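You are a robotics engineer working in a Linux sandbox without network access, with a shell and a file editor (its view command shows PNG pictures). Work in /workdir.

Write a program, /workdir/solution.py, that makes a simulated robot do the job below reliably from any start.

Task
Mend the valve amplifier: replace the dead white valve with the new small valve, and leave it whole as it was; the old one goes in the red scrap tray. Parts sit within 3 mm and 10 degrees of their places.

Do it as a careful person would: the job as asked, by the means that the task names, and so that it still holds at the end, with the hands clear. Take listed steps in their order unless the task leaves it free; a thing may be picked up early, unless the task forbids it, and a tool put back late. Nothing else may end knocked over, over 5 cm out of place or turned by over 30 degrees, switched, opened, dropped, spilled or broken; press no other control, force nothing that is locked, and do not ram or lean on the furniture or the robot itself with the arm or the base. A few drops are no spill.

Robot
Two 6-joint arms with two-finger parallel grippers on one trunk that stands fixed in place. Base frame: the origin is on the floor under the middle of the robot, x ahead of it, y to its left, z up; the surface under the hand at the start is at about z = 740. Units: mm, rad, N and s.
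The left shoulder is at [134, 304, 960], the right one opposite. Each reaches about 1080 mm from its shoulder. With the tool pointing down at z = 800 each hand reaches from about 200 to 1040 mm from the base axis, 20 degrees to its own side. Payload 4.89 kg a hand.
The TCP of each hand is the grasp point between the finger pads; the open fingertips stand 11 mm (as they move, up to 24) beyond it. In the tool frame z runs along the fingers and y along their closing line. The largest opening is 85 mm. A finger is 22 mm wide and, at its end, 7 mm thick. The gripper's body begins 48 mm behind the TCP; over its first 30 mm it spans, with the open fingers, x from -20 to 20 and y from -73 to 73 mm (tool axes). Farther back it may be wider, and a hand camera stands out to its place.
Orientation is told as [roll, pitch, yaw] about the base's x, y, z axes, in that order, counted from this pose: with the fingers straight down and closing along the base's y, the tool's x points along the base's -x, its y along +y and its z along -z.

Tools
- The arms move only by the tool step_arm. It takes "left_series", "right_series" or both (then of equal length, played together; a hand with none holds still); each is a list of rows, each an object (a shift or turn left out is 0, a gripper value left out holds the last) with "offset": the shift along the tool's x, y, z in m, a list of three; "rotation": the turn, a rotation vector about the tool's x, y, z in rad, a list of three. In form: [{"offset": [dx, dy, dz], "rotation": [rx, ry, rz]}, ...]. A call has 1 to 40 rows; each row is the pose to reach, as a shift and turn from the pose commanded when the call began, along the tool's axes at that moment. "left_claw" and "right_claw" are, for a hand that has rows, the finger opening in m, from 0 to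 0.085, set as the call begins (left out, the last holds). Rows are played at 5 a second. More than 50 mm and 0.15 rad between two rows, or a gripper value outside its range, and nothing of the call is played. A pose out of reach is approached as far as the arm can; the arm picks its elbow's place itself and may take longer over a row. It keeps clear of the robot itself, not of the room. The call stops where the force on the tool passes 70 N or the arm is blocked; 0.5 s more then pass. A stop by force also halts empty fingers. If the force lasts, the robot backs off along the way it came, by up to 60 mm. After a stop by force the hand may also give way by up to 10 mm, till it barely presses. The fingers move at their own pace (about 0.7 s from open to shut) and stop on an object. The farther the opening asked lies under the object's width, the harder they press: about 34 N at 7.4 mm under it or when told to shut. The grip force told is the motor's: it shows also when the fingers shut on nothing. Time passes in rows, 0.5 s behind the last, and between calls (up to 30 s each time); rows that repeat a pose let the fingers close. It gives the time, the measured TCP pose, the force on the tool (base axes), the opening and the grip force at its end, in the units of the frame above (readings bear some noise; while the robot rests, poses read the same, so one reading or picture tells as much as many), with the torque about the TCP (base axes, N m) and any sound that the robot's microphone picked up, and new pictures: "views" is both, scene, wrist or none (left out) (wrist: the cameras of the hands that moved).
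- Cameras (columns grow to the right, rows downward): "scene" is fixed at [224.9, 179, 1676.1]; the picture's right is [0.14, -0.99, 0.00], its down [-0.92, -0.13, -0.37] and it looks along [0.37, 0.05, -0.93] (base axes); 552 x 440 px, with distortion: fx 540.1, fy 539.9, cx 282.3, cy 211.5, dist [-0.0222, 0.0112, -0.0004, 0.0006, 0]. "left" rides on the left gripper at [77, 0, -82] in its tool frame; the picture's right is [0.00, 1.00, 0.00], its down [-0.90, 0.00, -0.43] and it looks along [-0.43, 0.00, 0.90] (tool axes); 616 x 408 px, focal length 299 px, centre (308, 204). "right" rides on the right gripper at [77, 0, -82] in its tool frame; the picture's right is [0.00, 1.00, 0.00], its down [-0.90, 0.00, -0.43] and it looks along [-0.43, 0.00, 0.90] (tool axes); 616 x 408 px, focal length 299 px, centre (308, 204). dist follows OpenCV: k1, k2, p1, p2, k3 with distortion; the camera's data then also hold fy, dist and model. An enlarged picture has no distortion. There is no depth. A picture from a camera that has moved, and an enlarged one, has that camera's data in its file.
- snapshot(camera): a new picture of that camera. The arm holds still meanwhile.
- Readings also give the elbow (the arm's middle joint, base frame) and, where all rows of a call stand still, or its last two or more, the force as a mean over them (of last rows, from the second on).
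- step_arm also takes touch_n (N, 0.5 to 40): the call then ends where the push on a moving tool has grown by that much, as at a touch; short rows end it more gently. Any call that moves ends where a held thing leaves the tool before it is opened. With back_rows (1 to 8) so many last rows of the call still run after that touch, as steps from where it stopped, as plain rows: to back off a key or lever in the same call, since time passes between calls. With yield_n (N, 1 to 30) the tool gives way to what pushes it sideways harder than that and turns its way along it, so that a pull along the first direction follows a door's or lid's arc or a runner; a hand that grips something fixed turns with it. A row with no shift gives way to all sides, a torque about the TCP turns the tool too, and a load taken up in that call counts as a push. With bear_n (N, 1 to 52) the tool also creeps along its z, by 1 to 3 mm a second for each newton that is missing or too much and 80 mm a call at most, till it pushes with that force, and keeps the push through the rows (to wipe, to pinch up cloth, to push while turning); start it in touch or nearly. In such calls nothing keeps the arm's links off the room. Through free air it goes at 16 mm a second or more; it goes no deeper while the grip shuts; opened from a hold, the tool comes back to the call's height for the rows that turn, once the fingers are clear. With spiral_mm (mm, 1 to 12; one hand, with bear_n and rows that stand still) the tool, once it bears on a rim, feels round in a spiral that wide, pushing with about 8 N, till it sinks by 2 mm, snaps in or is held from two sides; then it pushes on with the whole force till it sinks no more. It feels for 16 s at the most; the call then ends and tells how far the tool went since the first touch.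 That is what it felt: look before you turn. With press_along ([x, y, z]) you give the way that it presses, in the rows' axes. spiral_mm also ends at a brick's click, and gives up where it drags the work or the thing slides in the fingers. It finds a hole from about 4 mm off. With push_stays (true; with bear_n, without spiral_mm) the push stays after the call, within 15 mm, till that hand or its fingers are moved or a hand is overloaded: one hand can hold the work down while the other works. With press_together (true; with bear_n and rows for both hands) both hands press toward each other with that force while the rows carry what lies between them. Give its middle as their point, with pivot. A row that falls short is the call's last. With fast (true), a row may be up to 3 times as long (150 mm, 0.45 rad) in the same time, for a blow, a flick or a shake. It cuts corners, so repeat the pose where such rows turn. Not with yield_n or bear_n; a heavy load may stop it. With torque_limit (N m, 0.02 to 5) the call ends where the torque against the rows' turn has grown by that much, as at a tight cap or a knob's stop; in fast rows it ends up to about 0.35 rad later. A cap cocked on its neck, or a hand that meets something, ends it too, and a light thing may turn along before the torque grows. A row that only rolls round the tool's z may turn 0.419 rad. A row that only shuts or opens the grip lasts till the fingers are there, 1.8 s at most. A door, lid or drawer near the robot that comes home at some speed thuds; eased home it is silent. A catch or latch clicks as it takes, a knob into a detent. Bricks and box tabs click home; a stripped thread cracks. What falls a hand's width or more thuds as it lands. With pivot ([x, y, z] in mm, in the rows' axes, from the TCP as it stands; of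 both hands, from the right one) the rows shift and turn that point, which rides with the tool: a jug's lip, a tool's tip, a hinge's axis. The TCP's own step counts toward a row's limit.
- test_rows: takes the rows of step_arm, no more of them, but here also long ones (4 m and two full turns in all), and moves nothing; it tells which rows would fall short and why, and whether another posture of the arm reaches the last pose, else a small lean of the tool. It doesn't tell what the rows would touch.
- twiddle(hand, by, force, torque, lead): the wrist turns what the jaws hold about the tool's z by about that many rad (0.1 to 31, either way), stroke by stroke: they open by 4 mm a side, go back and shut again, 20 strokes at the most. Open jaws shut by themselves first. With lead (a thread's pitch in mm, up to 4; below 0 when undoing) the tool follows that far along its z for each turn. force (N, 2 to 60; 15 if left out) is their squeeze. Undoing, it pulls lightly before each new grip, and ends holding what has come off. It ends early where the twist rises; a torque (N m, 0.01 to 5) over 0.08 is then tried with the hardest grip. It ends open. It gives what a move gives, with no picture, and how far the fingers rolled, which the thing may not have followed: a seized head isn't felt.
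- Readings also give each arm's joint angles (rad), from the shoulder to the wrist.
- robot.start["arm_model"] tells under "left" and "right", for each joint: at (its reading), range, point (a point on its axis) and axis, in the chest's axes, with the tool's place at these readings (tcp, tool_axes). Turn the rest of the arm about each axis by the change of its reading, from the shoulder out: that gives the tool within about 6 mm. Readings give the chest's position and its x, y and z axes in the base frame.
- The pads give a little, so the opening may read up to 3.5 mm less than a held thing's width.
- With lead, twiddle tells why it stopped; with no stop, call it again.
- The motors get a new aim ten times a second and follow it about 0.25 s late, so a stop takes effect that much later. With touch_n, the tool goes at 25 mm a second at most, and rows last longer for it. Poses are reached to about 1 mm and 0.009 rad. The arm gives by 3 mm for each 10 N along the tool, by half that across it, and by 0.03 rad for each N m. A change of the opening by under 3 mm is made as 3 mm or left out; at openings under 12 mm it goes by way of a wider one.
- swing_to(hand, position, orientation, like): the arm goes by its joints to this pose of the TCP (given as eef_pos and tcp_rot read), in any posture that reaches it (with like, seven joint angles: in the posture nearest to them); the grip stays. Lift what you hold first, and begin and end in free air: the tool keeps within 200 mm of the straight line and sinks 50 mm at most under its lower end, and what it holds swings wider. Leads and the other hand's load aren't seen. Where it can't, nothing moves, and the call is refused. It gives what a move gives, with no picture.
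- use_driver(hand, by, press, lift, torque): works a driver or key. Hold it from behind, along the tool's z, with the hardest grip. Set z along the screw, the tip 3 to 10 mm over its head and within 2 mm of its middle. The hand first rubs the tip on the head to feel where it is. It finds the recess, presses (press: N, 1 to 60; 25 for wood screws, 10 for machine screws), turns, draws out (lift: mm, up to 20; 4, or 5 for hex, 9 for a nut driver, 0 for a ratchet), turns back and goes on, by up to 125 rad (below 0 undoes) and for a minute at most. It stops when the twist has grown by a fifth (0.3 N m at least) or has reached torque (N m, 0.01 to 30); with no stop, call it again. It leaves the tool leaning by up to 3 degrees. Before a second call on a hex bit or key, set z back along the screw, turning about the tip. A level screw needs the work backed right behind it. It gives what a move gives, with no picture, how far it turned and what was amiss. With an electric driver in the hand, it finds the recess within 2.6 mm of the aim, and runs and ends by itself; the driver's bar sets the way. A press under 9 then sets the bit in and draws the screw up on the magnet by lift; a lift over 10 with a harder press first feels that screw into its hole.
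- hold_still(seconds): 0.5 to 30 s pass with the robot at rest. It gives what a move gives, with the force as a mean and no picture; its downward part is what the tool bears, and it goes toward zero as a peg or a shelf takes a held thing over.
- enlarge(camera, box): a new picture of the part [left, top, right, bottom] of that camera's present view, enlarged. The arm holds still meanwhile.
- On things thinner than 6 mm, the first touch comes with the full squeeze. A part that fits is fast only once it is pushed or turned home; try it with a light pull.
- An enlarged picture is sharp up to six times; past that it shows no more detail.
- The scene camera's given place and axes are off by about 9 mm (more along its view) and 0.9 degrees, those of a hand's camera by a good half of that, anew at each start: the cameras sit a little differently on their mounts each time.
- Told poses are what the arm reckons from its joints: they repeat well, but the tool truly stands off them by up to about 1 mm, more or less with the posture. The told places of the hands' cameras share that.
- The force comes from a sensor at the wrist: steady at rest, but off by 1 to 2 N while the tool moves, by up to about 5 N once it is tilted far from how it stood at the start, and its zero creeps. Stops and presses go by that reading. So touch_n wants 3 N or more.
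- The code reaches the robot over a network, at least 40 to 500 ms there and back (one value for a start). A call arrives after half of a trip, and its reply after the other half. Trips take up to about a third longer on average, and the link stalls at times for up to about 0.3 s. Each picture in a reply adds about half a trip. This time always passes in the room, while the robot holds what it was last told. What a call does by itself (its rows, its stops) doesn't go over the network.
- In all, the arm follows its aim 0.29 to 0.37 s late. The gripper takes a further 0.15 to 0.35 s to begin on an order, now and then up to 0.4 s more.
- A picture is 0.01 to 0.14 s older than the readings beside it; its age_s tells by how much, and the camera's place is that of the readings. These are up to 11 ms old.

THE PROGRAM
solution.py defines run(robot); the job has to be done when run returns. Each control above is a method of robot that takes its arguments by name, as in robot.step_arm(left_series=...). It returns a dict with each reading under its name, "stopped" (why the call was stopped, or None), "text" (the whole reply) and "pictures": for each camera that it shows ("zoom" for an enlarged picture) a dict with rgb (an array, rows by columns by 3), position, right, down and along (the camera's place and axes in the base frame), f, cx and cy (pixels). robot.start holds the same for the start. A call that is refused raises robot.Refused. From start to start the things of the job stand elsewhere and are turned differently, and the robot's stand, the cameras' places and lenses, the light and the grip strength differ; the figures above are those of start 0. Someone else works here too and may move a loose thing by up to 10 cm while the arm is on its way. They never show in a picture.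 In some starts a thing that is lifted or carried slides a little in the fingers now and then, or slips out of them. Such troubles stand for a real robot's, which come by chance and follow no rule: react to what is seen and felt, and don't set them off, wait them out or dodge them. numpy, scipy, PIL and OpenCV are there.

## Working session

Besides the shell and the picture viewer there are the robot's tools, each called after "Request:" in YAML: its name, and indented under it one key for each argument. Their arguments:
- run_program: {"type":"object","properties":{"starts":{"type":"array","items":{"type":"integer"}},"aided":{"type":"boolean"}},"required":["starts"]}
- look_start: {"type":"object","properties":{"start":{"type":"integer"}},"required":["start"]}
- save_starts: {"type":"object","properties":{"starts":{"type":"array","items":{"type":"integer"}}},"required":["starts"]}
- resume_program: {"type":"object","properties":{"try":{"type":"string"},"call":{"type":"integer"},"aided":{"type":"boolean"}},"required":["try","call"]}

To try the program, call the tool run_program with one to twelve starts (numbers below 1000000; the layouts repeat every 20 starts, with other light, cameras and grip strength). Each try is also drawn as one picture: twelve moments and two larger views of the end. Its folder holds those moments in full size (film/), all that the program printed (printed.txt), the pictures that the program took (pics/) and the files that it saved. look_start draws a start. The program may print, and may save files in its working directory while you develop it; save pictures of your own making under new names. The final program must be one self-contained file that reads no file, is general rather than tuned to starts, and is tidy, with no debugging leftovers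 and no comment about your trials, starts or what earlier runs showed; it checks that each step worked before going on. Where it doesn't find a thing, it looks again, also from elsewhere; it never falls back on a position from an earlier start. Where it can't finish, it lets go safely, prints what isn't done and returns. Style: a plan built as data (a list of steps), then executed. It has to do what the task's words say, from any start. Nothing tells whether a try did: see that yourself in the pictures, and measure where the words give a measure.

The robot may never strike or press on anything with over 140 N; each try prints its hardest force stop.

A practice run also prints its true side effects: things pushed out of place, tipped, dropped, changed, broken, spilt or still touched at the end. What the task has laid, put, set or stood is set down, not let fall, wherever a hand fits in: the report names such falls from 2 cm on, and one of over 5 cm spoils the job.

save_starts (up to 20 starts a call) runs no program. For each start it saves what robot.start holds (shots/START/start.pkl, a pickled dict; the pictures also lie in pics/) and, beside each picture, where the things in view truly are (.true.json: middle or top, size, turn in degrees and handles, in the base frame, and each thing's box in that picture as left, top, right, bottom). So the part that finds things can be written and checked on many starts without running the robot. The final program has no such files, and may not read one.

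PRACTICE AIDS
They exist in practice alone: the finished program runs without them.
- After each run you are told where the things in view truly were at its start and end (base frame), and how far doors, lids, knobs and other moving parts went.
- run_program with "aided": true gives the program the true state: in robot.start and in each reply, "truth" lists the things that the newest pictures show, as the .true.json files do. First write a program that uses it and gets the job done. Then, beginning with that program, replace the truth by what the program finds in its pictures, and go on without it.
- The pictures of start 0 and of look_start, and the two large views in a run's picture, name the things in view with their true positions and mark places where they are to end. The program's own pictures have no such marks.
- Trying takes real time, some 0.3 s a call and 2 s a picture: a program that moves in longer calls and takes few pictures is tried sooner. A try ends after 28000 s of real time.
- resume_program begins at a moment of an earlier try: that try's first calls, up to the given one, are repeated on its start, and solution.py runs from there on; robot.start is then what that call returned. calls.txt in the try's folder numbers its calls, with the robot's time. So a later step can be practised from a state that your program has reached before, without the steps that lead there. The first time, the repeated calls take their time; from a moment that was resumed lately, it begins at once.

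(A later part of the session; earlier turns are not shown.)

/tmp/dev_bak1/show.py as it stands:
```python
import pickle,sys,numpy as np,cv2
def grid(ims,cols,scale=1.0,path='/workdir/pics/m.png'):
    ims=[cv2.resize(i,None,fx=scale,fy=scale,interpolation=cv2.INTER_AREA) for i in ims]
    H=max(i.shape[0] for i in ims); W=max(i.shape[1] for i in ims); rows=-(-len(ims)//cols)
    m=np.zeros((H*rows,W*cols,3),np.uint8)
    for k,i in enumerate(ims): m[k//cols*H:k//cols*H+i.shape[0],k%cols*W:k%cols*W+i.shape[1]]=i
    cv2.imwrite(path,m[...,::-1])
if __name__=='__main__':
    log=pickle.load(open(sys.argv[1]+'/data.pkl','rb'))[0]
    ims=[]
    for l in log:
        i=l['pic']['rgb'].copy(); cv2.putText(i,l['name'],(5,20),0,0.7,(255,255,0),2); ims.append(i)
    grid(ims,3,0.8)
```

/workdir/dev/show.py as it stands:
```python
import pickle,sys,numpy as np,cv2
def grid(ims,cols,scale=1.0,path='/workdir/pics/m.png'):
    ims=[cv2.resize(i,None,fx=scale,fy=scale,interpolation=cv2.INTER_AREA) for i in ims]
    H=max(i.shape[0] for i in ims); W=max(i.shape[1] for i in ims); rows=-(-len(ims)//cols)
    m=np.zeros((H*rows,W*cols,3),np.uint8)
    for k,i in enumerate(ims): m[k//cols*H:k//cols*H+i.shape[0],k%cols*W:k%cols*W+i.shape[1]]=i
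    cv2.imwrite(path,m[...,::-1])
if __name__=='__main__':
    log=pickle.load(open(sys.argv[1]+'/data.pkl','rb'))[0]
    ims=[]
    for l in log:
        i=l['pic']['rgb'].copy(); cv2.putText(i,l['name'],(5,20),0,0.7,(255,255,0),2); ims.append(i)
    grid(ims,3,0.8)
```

```bash
cd /workdir; sed -n 1,330p dev/p3_job.py
```

```text
# ------------------------------------------------------------------------------------- the job

@dataclass(eq=False)
class Part:
    name: str
    kind: Kind
    where: str  # "socket", "loose" (in it, not home), "standing", "lying", "tray", "hand" or "lost"
    pose: np.ndarray = None

    @property
    def gape(self):
        return 2 * self.kind.girth + 16


# A way that a thing may be found: as this template, on these things, within reach of centre.
Haunt = namedtuple("Haunt", "where template shown centre reach", defaults=[(), None, None])


class Bench:
    """What is known of the bench, and the looks that keep it up to date."""

    def __init__(self, robot):
        self.arm, self.room = Arm(robot, "left"), Room()
        self.pilot = Pilot(self.arm, self.room)
        self.eyes = Eyes(self.pilot)
        self.can = Part("can", CAN, "socket")
        self.old = Part("dead valve", VALVE, "socket")
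        self.new = Part("new valve", VALVE, "lost")
        self.socket = self.block = self.tray = self.held = self.grip = None
        self.overviews = []

    # ---- bookkeeping

    def near(self, x, y, z=TABLE):
        """A point counted from the socket: x away from the amplifier's front, y to the left."""
        return place(self.socket, (-x, -y, z - DECK))

    def seat(self, part):
        return moved(self.socket, Z * part.kind.seat)

    def perch(self):
        """Where a valve's foot is when it stands in the block."""
        return rigid((*self.block[:2, 3], BLOCK_TOP - SPIGOT))

    def held_pose(self):
        return self.arm.pose @ inverse(self.grip)

    def note(self, part, where, pose=None):
        part.where, part.pose = where, part.pose if pose is None else pose
        self.room.forget(part.name)
        if where not in ("hand", "lost"):
            self.room.put_part(part.name, part.kind, part.pose)
        if self.held is part and where != "hand":
            self.held, self.pilot.load = None, np.zeros((0, 4))

    def note_grip(self, part, grip):
        self.note(part, "hand")
        self.held, self.grip, self.pilot.load = part, grip, part_balls(part.kind, inverse(grip))

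    def note_socket(self, pose):
        self.socket = frame((*pose[:2, 3], DECK), Z, pose[:3, 0])
        body = moved(self.socket, -Z * DECK) @ spin(math.pi)
        for name, boxes in (("chassis", CHASSIS), ("fittings", FITTINGS), ("pedals", PEDALS)):
            self.room.put(name, body, boxes)
        self.pilot.crossings = [self.near(-170, y)[:2] for y in (0, 170)]
        for part in (self.can, self.old):
            if part.where == "socket":
                self.note(part, "socket", self.seat(part))

    def note_block(self, pose):
        self.block = pose
        self.room.put("block", pose, [((0, 0, 11), (30, 30, 11), 0)])

    def note_tray(self, pose):
        self.tray = pose
        self.room.put("tray", pose, TRAY_WALLS)

    def lose(self, part, trouble):
        """Give a part up as lost. Till it is found it may stand anywhere about its last place."""
        self.note(part, "lost", self.held_pose() if self.held is part else None)
        x, y, z = middle(part.kind, part.pose)
        self.room.put("unseen", rigid((x, y, TABLE)), [((0, 0, 0), (25, 25, min(z + 45, DECK + 95) - TABLE), 0)])
        return Trouble("the %s %s" % (part.name, trouble))

    # ---- looking

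    def masked(self, view, shown=()):
        return view.without(self.room.boxes(("table", "trunk", "wall", "unseen", *shown)), 3.0)

    def glance(self, template, pose, shown, reach=12.0):
        """Look from where the hand is at a thing that ought to be at about this pose."""
        view = self.eyes.shoot(place(pose, template.centre), template.size + reach + 10)
        return pinpoint(self.masked(view, shown), template, pose, reach)

    def confirm(self, haunt, pose):
        """Go and look closely at a thing that ought to be at about this pose: its pose, or None."""
        with contextlib.suppress(NoRoom):
            self.eyes.visit(place(pose, haunt.template.centre), 240)
            found = self.glance(haunt.template, pose, haunt.shown, 42.0)
            return found.pose if found.score > haunt.template.least else None

    def locate(self, name, haunts, middles):
        """Look for a thing about these points, then from other sides. Returns its haunt and pose."""
        for yaw, around in itertools.product((0.0, 1.0, -1.0), middles):
            with contextlib.suppress(NoRoom):
                self.eyes.visit(around, 300 if self.held else 400, yaw)
                view, finds = self.eyes.shoot(around), []
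                for haunt in haunts:
                    seen = self.masked(view, haunt.shown)
                    for _ in range(2):
                        found = search([seen], haunt.template, *(haunt[3:] if haunt.reach else (around, 220)))
                        finds.append((haunt.template.least - found.score, haunt, found.pose))
                        seen = seen.without([(found.pose @ rigid(haunt.template.centre), np.zeros(3), 30)])
                for doubt, haunt, pose in sorted(finds, key=lambda find: find[0])[:3]:
                    pose = self.confirm(haunt, pose) if doubt < 0.08 else None
                    if pose is not None:
                        return haunt, pose
        raise Trouble("the %s is not to be seen" % name)

    def refind(self, name, haunt, last, usual):
        self.room.forget(name)
        pose = None if last is None else self.confirm(haunt, last)
        return pose if pose is not None else self.locate(name, [haunt], [usual if last is None else last[:3, 3]])[1]

    def find_block(self):
        self.note_block(self.refind("block", Haunt("", BLOCK), self.block, self.near(20, 300)))

    def find_tray(self):
        self.note_tray(self.refind("tray", Haunt("", TRAY, [self.old.name]), self.tray, self.near(20, -190)))

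    def haunts(self, part):
        deck = (["chassis"], self.near(38, 55), (85, 170))
        if part is self.can:
            shown = (["chassis", "fittings", self.old.name, self.new.name], *deck[1:])
            return [Haunt("standing", standing_can(TABLE)), Haunt("standing", standing_can(DECK), *shown),
                    Haunt("lying", lying_can(TABLE)), Haunt("lying", lying_can(DECK), *deck)]
        tray = [Haunt("tray", lying_valve(TRAY_FLOOR), ["tray"], self.tray[:3, 3], 50)] if part is self.old else []
        return tray + [Haunt("lying", lying_valve(TABLE)), Haunt("lying", lying_valve(DECK), *deck)]

    def find(self, part):
        """Look for a part: where it was last, then all over the bench."""
        was = part.where
        self.note(part, "lost")
        where, pose = self.find_in_holder(part) or self.find_on_bench(part, was)
        if where == "standing" and part is self.can:
            pose = frame(pose[:3, 3], Z, self.socket[:3, 0])
        if where == "standing" and apart(pose, self.socket) < 8:
            where = "loose"
        self.note(part, where, pose)
        self.room.forget("unseen")

    def find_in_holder(self, part):
        """Look for a valve that was last upright in or over the socket or the block."""
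        if part.kind is VALVE and part.pose is not None and part.pose[2, 2] > 0.8:
            for foot, sides, play in ((self.seat(part), (180, 250, 110), (0.7, 0.7, 5)),
                                      (self.perch(), (270, 190, 340), (3, 3, 0.3))):
                if apart(part.pose, foot) < 30:
                    self.room.put_part("unseen", VALVE, foot)
                    found = self.study(part, foot, sides, play)
                    return found and ("standing", found.pose)
        return None

    def find_on_bench(self, part, was):
        last, haunts = part.pose, self.haunts(part)
        for haunt in haunts:
            if haunt.where == was and abs(haunt.template.laid(0)[2, 3] - last[2, 3]) < 10:
                pose = self.confirm(haunt, last)
                if pose is not None:
                    return haunt.where, pose
        middles = [self.near(0, 280), self.near(-120, 40), self.near(60, -130)]
        if last is not None:
            middles.insert(0, np.r_[middle(part.kind, last)[:2], TABLE])
        haunt, pose = self.locate(part.name, haunts, middles)
        return haunt.where, pose

    def portrait(self, part, pose, own=False):
        drum = part.kind.drum
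        return self.eyes.shoot(place(pose, Z * (drum.low + drum.high) / 2), (drum.high - drum.low) * 0.6 + 22, own)

    def sight(self, part, pose, play=(3.0, 3.0, 0.5)):
        """From where the hand is: how well an upright part shows near this pose, its pose, the view."""
        view = self.portrait(part, pose)
        finds = [align(view, part.kind.drum, sliding(moved(pose, Z * rise)), play) for rise in (0, 2 * play[2])]
        return (*max(finds, key=lambda find: find.score - 0.01 * find.pose[2, 3]), view)

    def study(self, valve, foot, sides, play):
        """Look at an upright valve from these bearings till its stripe shows. None if there is no valve.

        The pose found has its x axis through the stripe, or else, with no score, to the side not seen.
        """
        unseen, at = np.zeros(3), None
        for side in degrees(*sides):
            with contextlib.suppress(NoRoom):
                self.eyes.visit(place(foot, Z * 25), 170, wrap(side - math.pi), -0.25)
                score, pose, view = self.sight(valve, foot, play)
                if score > 0.5:
                    found = stripe(view, pose)
                    if found.score > 0.5:
                        return found
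                    unseen, at = unseen + heading(bearing((pose - view.pose)[:3, 3])), pose[:3, 3]
        return None if at is None else Find(0.0, frame(at, Z, unseen))

    def inspect(self, play=(1.5, 0.4, 5.0, 0.04), slid=True):
        """Measure how the held part sits in the fingers, in which it may have slid or swung."""
        part, tool, inside = self.held, self.arm.pose, inverse(self.grip)
        view, best = self.portrait(part, self.held_pose(), True), Find(0.3, None)
        shifts = np.column_stack([np.cross(Y, inside[:3, 2]), Y, inside[:3, 2]])
        for swing in degrees(0, 8, -8, 18, -18, 30, -30) if slid else [0]:
            for slide in (0, -7, 7, -14, -21) if slid else [0]:
                found = align(view, part.kind.drum, lambda v: tool @ rigid(
                    shifts @ (v[:3] + Z * slide), Y * (swing + v[3])) @ inside, play)
                if found.score > best.score + 0.08:
                    best = found
            if best.score > 0.65:
                break
        if best.pose is not None:
            self.note_grip(part, inverse(best.pose) @ tool)
        return view

    def free_spots(self, wish, radius):
        """The best few bare places on the bench before the amplifier, with their costs."""
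        spots = []
        for x, y in itertools.product(range(-120, -211, -30), range(-135, 331, 45)):
            spot = self.near(x, y)
            probes = (spot + lattice(*[np.linspace(-radius, radius, 7)] * 2, [0]))[None]
            bare = any(view.means(probes).grain[0] < 0.02 for view in self.overviews)
            if self.room.clearance(np.array([[*spot, radius]]), ("table",)) > 0:
                spots.append((math.hypot(x - wish[0], y - wish[1]) / 100 + 3 * (not bare), spot))
        return sorted(spots, key=lambda spot: spot[0])[:6]


class Handler(Bench):
    """Picks parts up, carries them and puts them down."""

    def __init__(self, robot):
        super().__init__(robot)
        self.arm.watch = self.check_held

    def check_held(self):
        part = self.held
        if part and self.arm.opening < 2 * part.kind.radius - 5:
            trouble = self.lose(part, "has slipped out of the fingers")
            self.arm.line(moved(self.arm.aim, Z * 50), claw=part.gape)
            raise trouble

    # ---- places, as lists of (cost, pose)

    def stands(self, part):
        """Where a part may be stood up: the can on the bare bench, a valve in the block."""
        spots = self.free_spots((-165, -45), 45) if part is self.can else [(0.0, self.perch()[:3, 3])]
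        return [(cost, rigid(spot, Z * yaw)) for cost, spot in spots for yaw in circle(24)]

    def beds(self):
        """Where the dead valve may be laid in the tray, best with its top toward the robot."""
        yaws = [(abs(turn), bearing(self.tray[:3, 0]) + half + turn)
                for half in (0, math.pi) for turn in degrees(0, 12, -12, 24, -24)]
        return [(cost + 0.3 * (1 + math.cos(yaw)), lying(VALVE, *self.tray[:2, 3], yaw, TRAY_FLOOR))
                for cost, yaw in yaws]

    def rests(self, part):
        """Where a part may be laid on the bare bench."""
        return [(cost + 0.2 * abs(yaw - math.pi), lying(part.kind, *spot[:2], yaw))
                for cost, spot in self.free_spots((-150, 130), 65) for yaw in circle(12)]

    @staticmethod
    def placings(places, grip, hover, sag=0.0):
        """Options to put a part down with this grip; a lying one is rolled till the hand is on top."""
        for cost, pose in places:
            if pose[2, 2] < 0.5:
                pose, sag = pose @ spin(-bearing(-grip[:3, 2])), 0.0
            goal = pose @ grip
            yield Option(cost, [moved(goal, Z * hover), moved(goal, -Z * sag), backed(goal, 55)], pose)

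    @staticmethod
    def takings(pose, grips, lift):
        """Options to take a part that is at this pose."""
        for cost, grip in grips:
            yield Option(cost, [backed(pose @ grip, 55), pose @ grip, moved(pose @ grip, Z * lift)], grip)

    def sequel(self, part, places):
        """A function that tells what it costs to put the part at one of these places with a grip."""
        known = {}

        def cost(grip):
            key = (round(grip[2, 0], 1), round(grip[2, 2], 1), round(grip[2, 3] / 4))
            if key not in known:
                best = self.pilot.choose(self.placings(places, grip, 40, 7.0), part.gape - 6, (part.name,))
                known[key] = best.cost if best else math.inf
            return known[key]

        return cost

    # ---- picking up

    def approach(self, part, grips, lift, sequel=None, wider=0.0):
        """Take the open fingers to just before the part, for the best of these grips; return that grip."""
        options = self.takings(part.pose, grips, lift)
        inside = (self.old.name, self.new.name) if part is self.can and part.where != "lying" else ()
        return self.pilot.reach(options, part.gape + wider, (part.name, *inside), sequel=sequel).note

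    def grasp(self, part, grip, lift):
        """From just before the part: go in, shut the fingers and lift it."""
        goal, upright = part.pose @ grip, part.pose[2, 2] > 0.5
        self.arm.line(backed(goal, 40), rest=1)
        blocked = self.arm.line(goal, 5.0, touch_n=10)
        if not blocked:
            self.arm.fingers(2 * part.kind.radius - 10)
        if blocked or not 2 * part.kind.radius - 4 < self.arm.opening < 2 * part.kind.girth + 4:
            self.arm.fingers(max(part.gape, self.arm.opening))
            self.arm.line(backed(goal, 55), 10.0)
            raise self.lose(part, "did not come between the fingers")
        self.note_grip(part, squared(inverse(part.pose) @ self.arm.pose))
        self.inspect((2.0, 0.7, 0.4, 0.02) if upright else (0.7, 0.7, 3.0, 0.02), False)
        loose = moved(self.arm.aim, Z * 16)
        self.arm.play(between(self.arm.aim, loose, 2.5, 0.1) + between(loose, moved(self.arm.aim, Z * lift), 12, 0.1))

    def pick_up(self, part, places):
        """Pick a lying part up so that it can be put at one of these places; lay it better at need."""
        rolls, any_lean = degrees(0, 8, -8, 16, -16), degrees(0, 12, -12, 24, -24, 36, -36, 46, -46)
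        choices = [(side_grips(part.kind, LEANS, rolls), self.sequel(part, places), 0),
                   (side_grips(part.kind, any_lean, rolls), None, 0),
                   (side_grips(part.kind, any_lean, rolls[:3], degrees(15, -15, 25, -25)), None, 10),
                   (side_grips(part.kind, any_lean, rolls, degrees(0, 10, -10)), None, -9)]
        for grips, sequel, wider in choices:
            with contextlib.suppress(NoRoom):
                grip = self.approach(part, grips, 40, sequel, wider)
                break
        else:
```

```bash
cd /workdir; sed -n 330,660p dev/p3_job.py; cat dev/build.sh; cat dev/lg; cat dev/shots.py; cat dev/load.py
```

```text
        else:
            raise NoRoom("the hand has no room at the %s" % part.name)
        template = (lying_valve if part.kind is VALVE else lying_can)(part.pose[2, 3] - part.kind.girth)
        seen = self.glance(template, part.pose, (part.name, "chassis"))
        off = place(inverse(part.pose), middle(part.kind, seen.pose)) - Z * part.kind.length / 2
        if seen.score < 0.6 * template.least or abs(off[1]) > 6 or abs(off[2]) > 14:
            raise self.lose(part, "is not where it was")
        self.grasp(part, grip, 40)
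        if not sequel:
            self.lay_better(places)

    def take(self, part, places):
        """Get a part that is lying about or lost into the hand, unless it is found to be well placed."""
        for _ in range(3):
            if part.where in ("lost", "lying"):
                self.find(part)
            if part.where != "lying":
                return
            self.pick_up(part, places)
        if part.where == "lying":
            raise Trouble("the %s lies awkwardly" % part.name)

    def take_by_top(self, part):
        """Get a part into the fingers from above, with the camera on the side of its x axis."""
        if part.where == "hand" and self.grip[2, 2] < -0.9:
            return
        self.stand_up(part)
        if part.kind is VALVE:
            self.find(part)
        if part.pose[2, 2] < 0.5:
            raise Trouble("the %s does not stand" % part.name)
        lift = 100 if part is self.can and part.where != "standing" else 30
        grip = self.approach(part, top_grips(part.kind, 0.0, degrees(0, 15, -15, 30, -30, 45, -45)), lift)
        score, pose, _ = self.sight(part, part.pose)
        if score < 0.35:
            raise self.lose(part, "is not where it was")
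        if part is self.can:
            self.note(part, part.where, pose)
        self.grasp(part, grip, lift)

    # ---- putting down

    def carry(self, places, hover, ignore=(), sequel=None):
        """Bring the held part over the best of these places; return that place."""
        options = self.placings(places, self.grip, hover)
        return self.pilot.reach(options, None, ignore, self.held.gape - 6, sequel).note

    def lay_better(self, places):
        """Lay the held part on the bench so that it can be taken anew for one of these places."""
        part, then = self.held, self.sequel(self.held, places)

        def retaking(pose):
            grips = [(cost, grip) for cost, grip in side_grips(part.kind, LEANS) if grip[2, 0] < 0]
            best = self.pilot.choose(self.takings(frame(pose[:3, 3], pose[:3, 2], Z), grips, 40), part.gape, (), then)
            return best.cost if best else 5.0

        self.set_down(self.carry(self.rests(part), 35, (), retaking), "lying")

    def deliver(self, places, hover):
        """Carry the held part; if it is held too awkwardly for these places, lay it down to take it anew."""
        try:
            return self.carry(places, hover)
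        except NoRoom:
            self.lay_better(places)
            raise

    def feel_down(self, goal, beyond):
        """Go down to goal and on, slowly at the end. Returns how far short of goal it touched, or None."""
        slow = moved(goal, Z * 4)
        rows = between(self.arm.aim, slow, 4.0, 0.05) + between(slow, moved(goal, -Z * beyond), 1.3, 0.05)
        return float((self.arm.pose - goal)[2, 3]) if self.arm.play(rows, touch_n=5) else None

    def press(self, force, rows, **options):
        self.arm.play([self.arm.aim] * rows, bear_n=force, press_along=(-self.arm.aim[2, :3]).tolist(), **options)

    def feel_in(self, goal, beyond, spiral):
        """Like feel_down, but where the held part lands on a rim, feel round for the hole."""
        short = self.feel_down(goal, beyond)
        print("short", short)
        if short is not None and 6 < short < 20 and spiral:
            self.press(6, 3, spiral_mm=spiral)
            short = float((self.arm.pose - goal)[2, 3])
            print("after spiral", short)
        return short

    def set_down(self, pose, where):
        """The held part hangs over its place: lower it till it rests there, and let go."""
        part = self.held
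        self.inspect()
        goal = pose @ self.grip
        self.arm.line(moved(goal, Z * max(20.0, (self.arm.aim - goal)[2, 3])), rest=1)
        short = self.feel_in(goal, 12.0, 6 if part.kind is VALVE and where == "standing" else 0)
        if short is None or short > 8:
            self.arm.line(moved(self.arm.aim, Z * 25), 10.0)
            raise Trouble("the %s found no footing" % part.name)
        self.release(where, pose)

    def release(self, where, pose):
        part = self.held
        self.arm.fingers(part.gape - 6)
        self.note(part, where, pose)
        self.arm.line(backed(self.arm.aim, 55), 10.0, rest=1)

    def stand_up(self, part):
        """Get a part that is lying, lost or in the hand to stand."""
        self.take(part, self.stands(part))
        if part.where != "hand":
            return
        now = bearing(self.held_pose()[:3, 0])
        pose = self.deliver([(cost + 0.2 * abs(wrap(bearing(pose[:3, 0]) - now)), pose)
                             for cost, pose in self.stands(part)], 35)
        if part.kind is VALVE:
            self.check_place(BLOCK, self.block, "block", self.find_block)
        self.set_down(pose, "standing")
        score, pose, _ = self.sight(part, pose)
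        if score < 0.35:
            raise self.lose(part, "does not stand")
        if part is self.can:
            self.note(part, "standing", pose)

    def check_place(self, template, pose, name, find):
        """With the hand over the tray or the block, see that it is still there."""
        seen = self.glance(template, pose, [name])
        if seen.score < 0.3 or apart(seen.pose, pose) > 9:
            find()
            raise Trouble("the %s is not where it was" % name)

    def push_home(self, part):
        """The held part hangs over the socket: lower it, feel it in and press till it clicks."""
        self.arm.heard = ""
        for twist in degrees(0, 5, -5) if part.kind is VALVE else [0.0]:
            seated = self.seat(part) @ spin(twist) @ self.grip
            self.arm.line(moved(seated, Z * 20), 5.0, rest=1)
            if (self.feel_in(seated, 5.0, 4) or 0) < 6:
                break
        else:
            self.arm.line(moved(seated, Z * 30), 4.0)
            raise Trouble("the %s does not go in" % part.name)
        for force in (30, 42):
            if force == 30 or not self.clicked():
                self.press(force, 6)
                print("pushed", (self.arm.pose - seated)[2, 3], self.arm.heard)
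        self.release("socket", self.seat(part))
        if not self.clicked():
            self.note(part, "loose")
            raise Trouble("the %s has not clicked home" % part.name)

    def clicked(self):
        heard = self.arm.heard
        return max(heard.rfind("snap"), heard.rfind("click")) > heard.rfind("pop")

    def let_go(self):
        """Put whatever is in the hand on the bench, as gently as may be."""
        for places, where in ((self.stands, "standing"), (self.rests, "lying")):
            with contextlib.suppress(*self.mishaps):
                if self.held:
                    self.set_down(self.carry(places(self.held), 35), where)
        with contextlib.suppress(*self.mishaps):
            if self.held:
                self.feel_down(moved(self.arm.aim, -Z * 4), self.arm.aim[2, 3] - TABLE)
                self.release("lost", None)


class Job(Handler):
    """The steps of the repair. Each takes up from whatever state a failed try has left."""

    def __init__(self, robot):
        super().__init__(robot)
        self.spare, self.mishaps = Arm(robot, "right"), (Trouble, robot.Refused)

    def survey(self):
        self.spare.line(moved(attitude(0), (420, -350, 1100)), 45, 0.14)
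        self.room.put("unseen", np.eye(4), [((900, 200, TABLE), (600, 600, 265), 0)])
        for x, y in ((680, 170), (800, 170), (560, 170), (680, 0), (680, 300)):
            around = np.array([x, y, TABLE])
            self.eyes.visit(around, 470, pitch=0.25)
            self.overviews = [self.eyes.shoot(around)]
            found = search(self.overviews, standing_can(DECK), around, 280, 4)
            if found.score > 0.55:
                break
        else:
            raise Trouble("the blue can is not to be seen")
        self.note_socket(found.pose @ spin(math.pi))
        for x, y in ((90, -90), (40, 250)):
            self.eyes.visit(self.near(x, y), 430)
            self.overviews.append(self.eyes.shoot(self.near(x, y)))
        views = [self.masked(view) for view in self.overviews]
        wall = search(views[-1:], WALL, self.near(0, 500), (0, 220), 4, 0, 0.1)
        leaflet = search(views, LEAFLET, self.near(220, 60), (100, 200), 8, 0, 0.3)
        if wall.score > 0.4:
            self.room.put("wall", wall.pose, [((0, 500, 0), (2000, 500, 2000), 0)])
        self.room.put("leaflet", leaflet.pose, [((10, 0, 148), (12, 214, 152), 0)])
        self.room.forget("unseen")

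    def calibrate(self):
        views, target = [], self.near(0, 0, DECK + 60)
        for yaw, pitch, distance, aside in (
                (1.5, 0, 175, (0, 0)), (0.4, 0.1, 230, (0.65, -0.1)), (0, -0.1, 300, (0, -0.3)),
                (-0.4, 0.1, 230, (-0.65, -0.1)), (-1.5, 0, 175, (0, 0)), (0, 0, 175, (0, 0))):
            self.eyes.visit(target, distance, yaw, pitch, aside)
            views.append(self.eyes.shoot(target, 65))
        found = calibrate(views, self.seat(self.can))
        if found.score < 0.6:
            self.eyes.error[:] = 0
            raise Trouble("the views of the can do not agree")
        self.note_socket(found.pose)

    def find_things(self):
        right, left = self.overviews[-2:]
        block = search([self.masked(left)], BLOCK, self.near(0, 300), (250, 170))
        tray = search([self.masked(right)], TRAY, self.near(0, -190), (250, 150))
        self.note_block(block.pose) if block.score > BLOCK.least else self.find_block()
        self.note_tray(tray.pose) if tray.score > TRAY.least else self.find_tray()
        valve = search([self.masked(left)], lying_valve(TABLE), self.near(0, 250), (280, 220))
        self.note(self.new, "lying", valve.pose) if valve.score > 0.8 else self.find(self.new)

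    def remove_can(self):
        can = self.can
        if can.where == "lost":
            self.find(can)
        if can.where not in ("lying", "hand") and can.pose[2, 3] > TABLE + 20:
            self.take_by_top(can)
        self.stand_up(can)

    def read_key(self):
        found = self.study(self.old, self.seat(self.old), (180, 210, 150, 300, 60), (1, 1, 1))
        if not found or not found.score:
            raise Trouble("the dead valve's stripe is not to be seen")
        self.note_socket(frame(self.socket[:3, 3], Z, found.pose[:3, 0]))

    def scrap_old(self):
        old = self.old
        if old.where == "socket":
            self.find_tray()
        self.take(old, self.beds())
        if old.where in ("socket", "loose"):
            grips = [(cost + 0.2 * abs(wrap(yaw)), spin(yaw) @ grip) for yaw in circle(18)
                     for cost, grip in side_grips(VALVE, LEANS)]
            self.grasp(old, self.approach(old, grips, 25, self.sequel(old, self.beds())), 25)
        if old.where == "hand":
            pose = self.deliver(self.beds(), 45)
            self.check_place(TRAY, self.tray, "tray", self.find_tray)
            self.set_down(pose, "tray")
        self.find(old)
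        if old.where != "tray":
            raise Trouble("the dead valve is not in the tray")

    def stand_new(self):
        if self.new.where != "hand" and self.new.where != "standing":
            self.find_block()
        self.stand_up(self.new)

    def fit_new(self):
        new = self.new
        self.take_by_top(new)
        self.carry([(0.0, self.seat(new))], 30)
        hover = moved(self.seat(new), Z * 20)
        for _ in range(3):
            found = stripe(self.inspect(), self.held_pose())
            if found.score < 0.35:
                self.stand_up(new)
                raise Trouble("the new valve's stripe is not to be seen")
            self.note_grip(new, inverse(found.pose) @ self.arm.pose)
            if np.abs(place(self.held_pose(), ring(16, 0)) - place(hover, ring(16, 0)))[:, :2].max() < 0.5:
                break
            self.carry([(0.0, self.seat(new))], 20)
        self.push_home(new)
        self.find(new)
        off = inverse(self.seat(new)) @ new.pose
        if np.linalg.norm(off[:3, 3]) > 4 or abs(bearing(off[:3, 0])) > math.radians(8):
            raise Trouble("the new valve does not sit in its place")
        self.note(new, "socket", self.seat(new))

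    def fit_can(self):
        can = self.can
        self.take_by_top(can)
        if apart(self.held_pose(), self.socket) > 8 or self.held_pose()[2, 3] > DECK + 80:
            self.carry([(0.0, self.seat(can))], 105, (self.new.name,))
            self.inspect()
            self.arm.line(moved(self.seat(can) @ self.grip, Z * 96), rest=1)
            if self.arm.line(moved(self.seat(can) @ self.grip, Z * 22), 5.0, rest=2, touch_n=6):
                self.arm.line(moved(self.arm.aim, Z * (DECK + 105 - self.held_pose()[2, 3])), 10.0)
                raise Trouble("the can does not go over the valve")
        self.inspect()
        self.push_home(can)
        self.eyes.visit(self.near(0, 0, DECK + 60), 200, pitch=-0.2)
        score, pose, _ = self.sight(can, self.seat(can), (1, 1, 3))
        print("can", score, (pose - self.socket)[:3, 3])
        if score < 0.5 or np.linalg.norm((pose - self.socket)[:3, 3]) > 4:
            raise self.lose(can, "does not sit in its place")

    def draw_back(self):
        self.pilot.reach([Option(0, [moved(attitude(0), self.near(-100, y, DECK + 250))]) for y in (0, 60)])


Step = namedtuple("Step", "name action tries")

PLAN = [
    Step("survey the bench", Job.survey, 3),
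    Step("find the socket", Job.calibrate, 3),
    Step("find the tray, the block and the new valve", Job.find_things, 3),
    Step("take the can off and stand it aside", Job.remove_can, 6),
    Step("find the way round that the socket is keyed", Job.read_key, 2),
    Step("lay the dead valve in the red tray", Job.scrap_old, 6),
    Step("stand the new valve in its block", Job.stand_new, 6),
    Step("push the new valve home", Job.fit_new, 6),
    Step("put the can back on", Job.fit_can, 6),
    Step("see that the dead valve is still in the tray", Job.scrap_old, 4),
    Step("draw the hand back", Job.draw_back, 2),
]


def run(robot):
    job = Job(robot)
    for number, step in enumerate(PLAN):
        for _ in range(step.tries):
            try:
                step.action(job)
                break
            except job.mishaps as mishap:
                print("%s: %s" % (step.name, mishap))
        else:
            job.let_go()
            print("Not done: " + "; ".join(left.name for left in PLAN[number:]))
            return
    print("The valve is replaced.")
#!/bin/bash
cd /workdir; cat dev/p1_motion.py dev/p2_vision.py dev/p3_job.py > /tmp/final.py
if [ "$1" = final ]; then cp /tmp/final.py solution.py; else cat /tmp/final.py dev/hook.py $1 > solution.py; fi
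python -m py_compile solution.py && rm -rf __pycache__ && wc -l /tmp/final.py
#!/bin/bash
# lg run from to  [all]
f=$(ls -d /workdir/runs/$1 | head -1)/log.txt
awk -v a=${2:-0} -v b=${3:-9999} '{s=substr($0,2,3)+0; if (substr($0,1,1)!="[" || (s>=a && s<=b)) print}' $f | { if [ -z "$4" ]; then grep -v "  arm .*o [0-9.]*  *$"; else cat; fi; } | sed 's/the force on the tool changed by as much as was asked.*/TOUCH/; s/  */ /g; s/^\[ *\([0-9]*\) [0-9.]*\]/\1/; s/\.0\([],]\)/\1/g; s/ cpu .*//; s/\[ /[/g; s/ small valve//; s/ white valve//; s/blue shielding //' | awk '$2=="align"{if($3==n){if($4>s){s=$4;l=$0}}else{if(l)print l;n=$3;s=$4;l=$0};next}{if(l)print l;l="";n="";print}END{if(l)print l}' | cut -c1-${W:-150}
import sys,pickle,glob,numpy as np,cv2; sys.path.insert(0,'/workdir/dev')
from show import grid
def render(v,n,marks=True):
    im=v['rgb'].copy()
    if marks:
        b=np.unpackbits(v['blind'])[:im.shape[0]*im.shape[1]].reshape(im.shape[:2])>0
        cs,_=cv2.findContours(b.astype(np.uint8),cv2.RETR_LIST,cv2.CHAIN_APPROX_SIMPLE); cv2.drawContours(im,cs,-1,(255,0,255),1)
        al=[m for m in v['marks'] if m[0]=='a']; best=max(al,key=lambda m:m[1]) if al else None
        for m in v['marks']:
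            if m[0]=='a' and m is not best: continue
            for p in m[2]:
                if np.all(np.abs(p)<5000): cv2.circle(im,tuple(np.round(p).astype(int)),1,{'s':(0,255,0),'a':(255,255,0),'t':(255,0,0)}[m[0]],-1)
    cv2.putText(im,str(n),(5,22),0,0.8,(255,255,0),2); return im
if __name__=='__main__':
    S=pickle.load(open(glob.glob('/workdir/runs/'+sys.argv[1])[0]+'/shots.pkl','rb'))
    ns=[]
    for a in sys.argv[2].split(','):
        ns+=range(int(a.split('-')[0]),min(len(S),int(a.split('-')[-1])+1))
    grid([render(S[n],n) for n in ns],int(sys.argv[3]) if len(sys.argv)>3 else 3,float(sys.argv[4]) if len(sys.argv)>4 else 0.75)
import sys; sys.path.insert(0,'/workdir/dev')
import pickle, time
from data import data; from show import grid
for _f in ('p1_motion','p2_vision'): exec(compile(open(f'/workdir/dev/{_f}.py').read(),_f,'exec'))
np.set_printoptions(precision=2,suppress=True,linewidth=170)
def hand_boxes(l):
    return [(l['tool']@rigid(b[:3]),np.zeros(3),b[3]) for b in hand_balls(l['opening'])[:26]]
def shots(run):
    import glob
    S=pickle.load(open(glob.glob('/workdir/runs/'+run)[0]+'/shots.pkl','rb')); out=[]
    for v in S:
        t=v['told']; w=View(dict(position=t[:3,3],along=t[:3,2],right=t[:3,0],f=v['f'],cx=v['centre'][0]+.5,cy=v['centre'][1]+.5,rgb=v['rgb']),v['error'],v['f']/v['scale'])
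        w.tool,w.opening=v['tool'],v['opening']; out.append(w.without(finger_boxes(w.tool,w.opening),1.0))
    return out
```

```bash
cd /workdir; dev/lg 016_start1 95 175; cat dev/hook.py
```

```text
96 truth new [834, 393, 791] -176.0 0
96 held new valve in tool [0.2 -0. 61.5] z[0 0 -100] x[100 0 0]
97 align 34 0.81 [833.9 391.5 748. ] z[1 0 100] x[49 87 0]
97 held new valve in tool [-1. 0.7 61.6] z[1 0 -100] x[100 0 1]
98 truth new [834, 393, 821] -176.0 0
99 truth new [824, 115, 870] -57.0 0
100 truth new [825, 115, 870] -57.0 0
100 reach cost 0.24 [824.4 114.3 887.6] z[-1 0 -100] x[-100 0 1]
101 truth new [825, 114, 870] -57.0 0
101 align 35 0.78 [824.6 114.5 828.7] z[1 0 100] x[-100 0 1]
101 held new valve in tool [-0. -0.2 59.5] z[-1 0 -100] x[100 0 -1]
101 stripe 35 1.07 -144.8
101 held new valve in tool [-0. -0.2 59.5] z[-1 0 -100] x[82 -57 0]
102 truth new [824, 115, 857] -92.0 0
102 reach cost 0.06 [824.8 115.3 875.5] z[0 0 -100] x[-82 58 -1]
103 align 36 0.85 [823.7 115. 817.5] z[1 0 100] x[-100 0 1]
103 held new valve in tool [0.4 0. 58.4] z[-1 0 -100] x[82 -57 -1]
103 stripe 36 0.80 179.3
103 held new valve in tool [0.4 0. 58.4] z[-1 0 -100] x[82 -57 -1]
104 truth new [824, 115, 856] -91.0 1
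104 reach cost 0.01 [824.8 115. 874.4] z[1 -1 -100] x[-82 57 -1]
105 align 37 0.84 [824.9 114.6 814.9] z[0 0 100] x[-100 0 0]
105 held new valve in tool [0.7 0.2 58.6] z[-1 0 -100] x[82 -57 -1]
105 stripe 37 0.80 179.6
105 held new valve in tool [0.7 0.2 58.6] z[-1 0 -100] x[83 -56 -1]
106 truth new [825, 114, 856] -91.0 1
106 reach cost 0.01 [824.8 114.8 874.6] z[1 -1 -100] x[-82 57 -1]
108 arm 11 {'touch_n': 5} [824.6, 115.4, 859] [-0.002, -0.012, -0.606] F [-0.2, -0.5, 0.1] o 28.4 stopped in row 6 (left hand): TOUCH
108 truth new [825, 115, 840] -91.0 1
108 PRINT short 4.380987886343291
109 arm 6 {'bear_n': 30} [824.8, 115.3, 857.8] [0, -0.014, -0.606] F [-7, 1.9, 29.3] o 28.4 snap
109 truth new [825, 115, 839] -91.0 0
109 PRINT pushed 3.180987886343246 snap
110 note new valve socket mid [825. 114.9 839. ] z[0. 0. 100.]
111 note new valve lost mid [825. 114.9 839. ] z[0. 0. 100.]
112 reach cost 0.06 [810.7 115.3 890.8] z[25 0 -97] x[-97 0 -25]
113 align 38 1.00 [824.8 114.4 797.8] z[0 0 100] x[-100 0 0]
113 stripe 38 1.22 178.5
113 note new valve loose mid [824.8 114.4 840.8] z[0. 0. 100.]
113 note new valve socket mid [825. 114.9 839. ] z[0. 0. 100.]
113 STEP put the can back on
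114 reach cost 0.02 [674.6 68. 863. ] z[0 0 -100] x[-100 0 0]
115 align 39 0.90 [674.3 68.1 739.4] z[0 0 100] x[-100 0 0]
115 note can standing mid [674.3 68.1 785.4] z[0. 0. 100.]
118 held can in tool [0.7 -0. 67.8] z[0 0 -100] x[100 0 0]
119 align 40 0.93 [674.7 68.4 739.7] z[1 0 100] x[-100 0 1]
119 held can in tool [0.4 -0. 67.5] z[-1 0 -100] x[100 0 -1]
120 truth can [673, 68, 816] -89.0 0
121 arm 14 {} [674.6, 68.1, 966.1] [0, -0.004, -0.002] F [0, 0.1, 0.1] o 30.4 stopped in row 6 (left hand): the held thing left the tool; the commande
121 truth can [656, 5, 766] -19.0 89
121 note can lost mid [674.7 68.1 944.6] z[0. -0. 100.]
122 truth can [656, 5, 761] -16.0 90
122 PRINT put the can back on: the can has slipped out of the fingers
122 STEP put the can back on
122 note can lost mid [674.7 68.1 944.6] z[0. -0. 100.]
123 reach cost 0.06 [680.2 68.5 1034.6] z[-34 0 -94] x[-94 0 34]
124 search [41] rim 0.64 [657.7 32.6 740. ] 0
124 search [41] rim 0.68 [647.7 -3. 740. ] 0
124 search [41] rim 0.25 [804.1 287.4 795. ] 0
124 search [41] rim 0.24 [805.5 318.3 795. ] 0
124 search [41] body 0.81 [653.2 5.9 760.5] 72
124 search [41] body 0.83 [654.7 5.5 760.5] 74
124 search [41] body 0.20 [770.3 192. 815.5] -110
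124 search [41] body 0.20 [770.3 177. 815.5] -110
125 reach cost 0.66 [674.7 -20.8 893.4] z[-34 20 -92] x[-94 0 34]
126 search [42] body 0.90 [657.9 10.3 760.5] 73
126 align 42 0.84 [644.1 -37.6 760.5] z[28 96 0] x[0 0 100]
126 note can lying mid [656.9 6.6 760.5] z[28. 96. 0.]
127 reach cost 1.13 [670.8 54.4 809.1] z[-18 -62 -77] x[-21 -74 64]
128 search [43] body 0.81 [658.2 -0. 760.5] 76
128 align 43 0.91 [643.4 -38. 760.5] z[28 96 0] x[0 0 100]
131 held can in tool [43. 0. 43.6] z[-77 0 -64] x[64 0 -77]
132 align 44 0.98 [644. -37.6 759.6] z[28 96 2] x[-1 -2 100]
132 held can in tool [42.4 -0.3 44.4] z[-75 0 -66] x[66 0 -75]
133 truth can [656, 5, 801] -16.0 90
134 truth can [644, 68, 820] 52.0 179
134 reach cost 0.31 [643.1 65.1 836.1] z[19 73 -66] x[-17 -63 -75]
135 align 45 1.00 [644.4 69.1 776.3] z[-1 -3 100] x[-26 -97 -3]
135 held can in tool [42. -0.1 43. ] z[-73 0 -68] x[68 0 -73]
136 truth can [645, 70, 819] 52.0 177
137 arm 22 {'touch_n': 5} [643.8, 67.3, 803.3] [-0.004, -0.822, 1.315] F [-3, 2.2, 2.2] o 41.2 stopped in row 13 (left hand): TOUCH
137 truth can [645, 70, 787] 52.0 177
137 PRINT short 3.3035791451198975
138 truth can [644, 68, 786] 52.0 180
138 note can standing mid [644.8 70.5 786. ] z[0. 0. 100.]
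140 align 46 0.93 [645.2 70.3 741.3] z[0 0 100] x[-26 -97 0]
140 note can standing mid [645.2 70.3 787.3] z[0. 0. 100.]
141 reach cost 0.07 [645.2 70.3 864.3] z[0 0 -100] x[-26 -97 0]
142 align 47 0.39 [644.6 68.6 741.4] z[0 0 100] x[-26 -97 0]
142 note can standing mid [644.6 68.6 787.4] z[0. 0. 100.]
145 truth can [645, 67, 786] 52.0 180
145 held can in tool [-0.3 0. 68.4] z[1 0 -100] x[100 0 1]
146 align 48 0.54 [644.7 69. 741.5] z[1 0 100] x[-26 -97 0]
146 held can in tool [-0.7 -0.1 68.3] z[0 0 -100] x[100 0 0]
147 truth can [644, 68, 816] 52.0 180
148 truth can [823, 116, 945] -23.0 179
148 reach cost 0.14 [824.5 115.1 968.3] z[0 0 -100] x[-100 0 0]
149 align 49 0.63 [823.9 115.3 899.8] z[3 0 100] x[-100 0 3]
149 held can in tool [-0.4 -0.1 67.7] z[0 0 -100] x[100 0 0]
150 truth can [823, 115, 935] -24.0 179
151 arm 17 {'touch_n': 6} [825.3, 115.6, 944.6] [-0.002, -0.002, -0.005] F [0.7, -0.3, 0.6] o 41.6 stopped in row 6 (left hand): TOUCH
151 truth can [824, 115, 921] -24.0 179
152 truth can [823, 115, 944] -24.0 179
152 PRINT put the can back on: the can does not go over the valve
152 STEP put the can back on
153 truth can [824, 115, 944] -24.0 180
153 reach cost 0.01 [824.9 115.1 967.7] z[0 0 -100] x[-100 0 0]
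154 align 50 0.63 [824.6 114.6 900.3] z[0 0 100] x[-100 0 0]
154 held can in tool [-0.3 -0.2 67.5] z[1 0 -100] x[100 0 1]
155 truth can [824, 115, 935] -24.0 180
156 arm 17 {'touch_n': 6} [825.6, 115.1, 944.9] [0.003, 0.002, -0.005] F [0.2, -0.4, 0.4] o 41.6 stopped in row 6 (left hand): TOUCH
156 truth can [825, 115, 921] -24.0 180
157 truth can [824, 115, 944] -24.0 180
157 PRINT put the can back on: the can does not go over the valve
157 STEP put the can back on
158 truth can [824, 115, 944] -23.0 180
158 reach cost 0.01 [825.1 115.2 967.5] z[-1 0 -100] x[-100 0 1]
159 align 51 0.65 [824.5 115.1 899.6] z[0 0 100] x[-100 0 0]
159 held can in tool [-0.5 -0.2 67.5] z[1 0 -100] x[100 0 1]
160 truth can [824, 115, 935] -23.0 180
161 arm 17 {'touch_n': 6} [826.2, 115.5, 944.8] [0, 0.011, -0.005] F [1, -0.5, 1.2] o 41.6 stopped in row 6 (left hand): TOUCH
161 truth can [825, 115, 921] -24.0 180
162 truth can [824, 115, 944] -24.0 180
162 PRINT put the can back on: the can does not go over the valve
162 STEP put the can back on
163 reach cost 0.01 [825.4 115.2 967.5] z[-1 0 -100] x[-100 0 1]
164 align 52 0.62 [824.3 114.9 899.1] z[3 0 100] x[-100 0 3]
164 held can in tool [-0.4 -0.1 67.3] z[2 0 -100] x[100 0 2]
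165 truth can [823, 115, 934] -23.0 180
166 arm 17 {'touch_n': 6} [826, 115.2, 944.8] [0.001, 0.009, 0.004] F [0.2, -0.4, 0.4] o 41.6 stopped in row 5 (left hand): TOUCH
166 truth can [825, 115, 921] -23.0 180
167 truth can [824, 115, 943] -23.0 179
167 PRINT put the can back on: the can does not go over the valve
167 STEP put the can back on
168 truth can [824, 115, 944] -24.0 179
168 reach cost 0.01 [825.6 115.1 967.3] z[-2 0 -100] x[-100 0 2]
169 align 53 0.63 [824.6 114.7 900.5] z[0 0 100] x[-100 1 0]
169 held can in tool [-0.9 -0.3 67.2] z[3 0 -100] x[100 0 3]
170 truth can [824, 115, 935] -24.0 179
171 arm 17 {'touch_n': 6} [826.5, 115.2, 944.8] [0.002, 0.019, -0.005] F [0, -0.7, 1.1] o 41.6 stopped in row 5 (left hand): TOUCH
171 truth can [825, 115, 921] -24.0 180
172 truth can [824, 116, 944] -24.0 179
172 PRINT put the can back on: the can does not go over the valve
173 truth can [673, 71, 819] -54.0 179
173 reach cost 0.22 [675.7 70.3 842.2] z[-2 1 -100] x[-87 50 3]
174 align 54 0.61 [673.5 70.4 775.9] z[-1 0 100] x[-87 50 -1]
174 held can in tool [-1.5 -0.2 66.7] z[4 0 -100] x[100 0 4]
175 truth can [674, 71, 819] -54.0 179


# ---- development only
import pickle as _pk, traceback as _tb, time as _time
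_log = open("log.txt", "w"); _shots = []; _truth = {}; _now = [0.0]; _calls = [0]
np.set_printoptions(precision=1, suppress=True, linewidth=200)
_print = print
def _say(*a):
    _print("[%3d %5.1f]" % (_calls[0], _now[0]), *a, file=_log, flush=True)
def print(*a):
    _say("PRINT", *a); _print(*a)
def _pp(p):
    return "%s z%s x%s" % (p[:3, 3], np.round(p[:3, 2] * 100).astype(int), np.round(p[:3, 0] * 100).astype(int))
class _Robot:
    def __init__(s, r): s._r = r; s.start = r.start; s.Refused = r.Refused; s._t(r.start)
    def _t(s, rep):
        for t in rep.get("truth", []) or []:
            if t["name"] in ("new small valve", "dead white valve", "blue shielding can", "valve block", "red scrap tray"):
                v = (t["centre"], t["yaw"], t["tilt"])
                if _truth.get(t["name"]) != v: _say("   truth", t["name"], *v)
                _truth[t["name"]] = v
    def __getattr__(s, n):
        f = getattr(s._r, n)
        def g(**k):
            _calls[0] += 1
            rep = f(**k); _now[0] = rep.get("t", _now[0])
            if n == "step_arm":
                rows = k.get("left_series") or k.get("right_series")
                _say("  arm", len(rows), {a: b for a, b in k.items() if "series" not in a and a != "press_along"}, rep["left_eef_pos"], rep["left_tcp_rot"], "F", rep["left_ft_force"], "o", rep["left_opening"], rep["stopped"] or "", rep.get("heard", ""))
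            s._t(rep)
            return rep
        return g
_shoot = Eyes.shoot
def _shoot2(self, *a, **k):
    v = _shoot(self, *a, **k); v.n = len(_shots); v.tool = self.arm.pose; v.opening = self.arm.opening; v.marks = []; v.call = _calls[0]; _shots.append(v); return v
Eyes.shoot = _shoot2
_search, _align, _stripe, _calibrate = search, align, stripe, calibrate
def search(views, t, *a, **k):
    f = _search(views, t, *a, **k)
    _say("  search", [v.n for v in views], list(t.probes)[0], "%.2f" % f.score, place(f.pose, t.centre), "%.0f" % math.degrees(t.yaw_of(f.pose)))
    for v in views: v.marks.append(("s", f.score, v.project(place(f.pose, np.vstack(list(t.probes.values()))))))
    return f
def align(v, drum, *a, **k):
    f = _align(v, drum, *a, **k)
    _say("  align", v.n, "%.2f" % f.score, _pp(f.pose))
    v.marks.append(("a", f.score, v.project(place(f.pose, outline(drum, place(inverse(f.pose), v.pose[:3, 3]))[0]))))
    return f
def stripe(v, pose):
    f = _stripe(v, pose)
    _say("  stripe", v.n, "%.2f" % f.score, "%.1f" % math.degrees(bearing(f.pose[:3, 0])))
    v.marks.append(("t", f.score, v.project(place(f.pose, lattice([16], [0], range(16, 36, 3))))))
    return f
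def calibrate(views, can):
    f = _calibrate(views, can); e = views[0].mount_error
    _say("  calibrate %.2f" % f.score, _pp(f.pose), e[:3], np.degrees(e[3:]))
    return f
def _wrap(cls, name):
    f = getattr(cls, name)
    def g(self, *a, **k):
        t0 = _time.process_time(); r = f(self, *a, **k)
        if name == "reach": _say(" reach cost %.2f" % r.cost, _pp(r.poses[0]), "cpu %.1f" % (_time.process_time() - t0))
        if name == "note_grip": _say(" held", a[0].name, "in tool", _pp(inverse(a[1])))
        if name == "note" and a[1] != "hand": _say(" note", a[0].name, a[1], "" if a[0].pose is None else "mid %s z%s" % (middle(a[0].kind, a[0].pose), np.round(100 * a[0].pose[:3, 2])))
        return r
    setattr(cls, name, g)
_wrap(Pilot, "reach"); _wrap(Bench, "note_grip"); _wrap(Bench, "note")
def _named(step):
    def act(job):
        _say("STEP", step.name); _jobs[:] = [job]; return step.action(job)
    return step._replace(action=act)
_jobs = []
PLAN = [_named(s) for s in PLAN]
_run = run
def run(robot):
    try:
        _run(_Robot(robot))
    except Exception:
        _say(_tb.format_exc()); raise
    finally:
        _pk.dump([dict(rgb=v.rgb.astype(np.uint8), told=v.told, error=v.mount_error.copy(), f=v.focal, centre=v.centre, scale=v.scale, tool=v.tool, opening=v.opening,
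                       marks=v.marks, call=v.call, blind=np.packbits(np.isnan(v.soft[..., 0]))) for v in _shots], open("shots.pkl", "wb"))
        if _jobs: _pk.dump(dict(groups=_jobs[0].room.groups, angles=_jobs[0].arm.angles, aim=_jobs[0].arm.aim, load=_jobs[0].pilot.load, crossings=_jobs[0].pilot.crossings), open("state.pkl", "wb"))
```

```bash
cd /workdir; python dev/shots.py 016_start1 38-49 3 0.75
```

```text
(no output)
```

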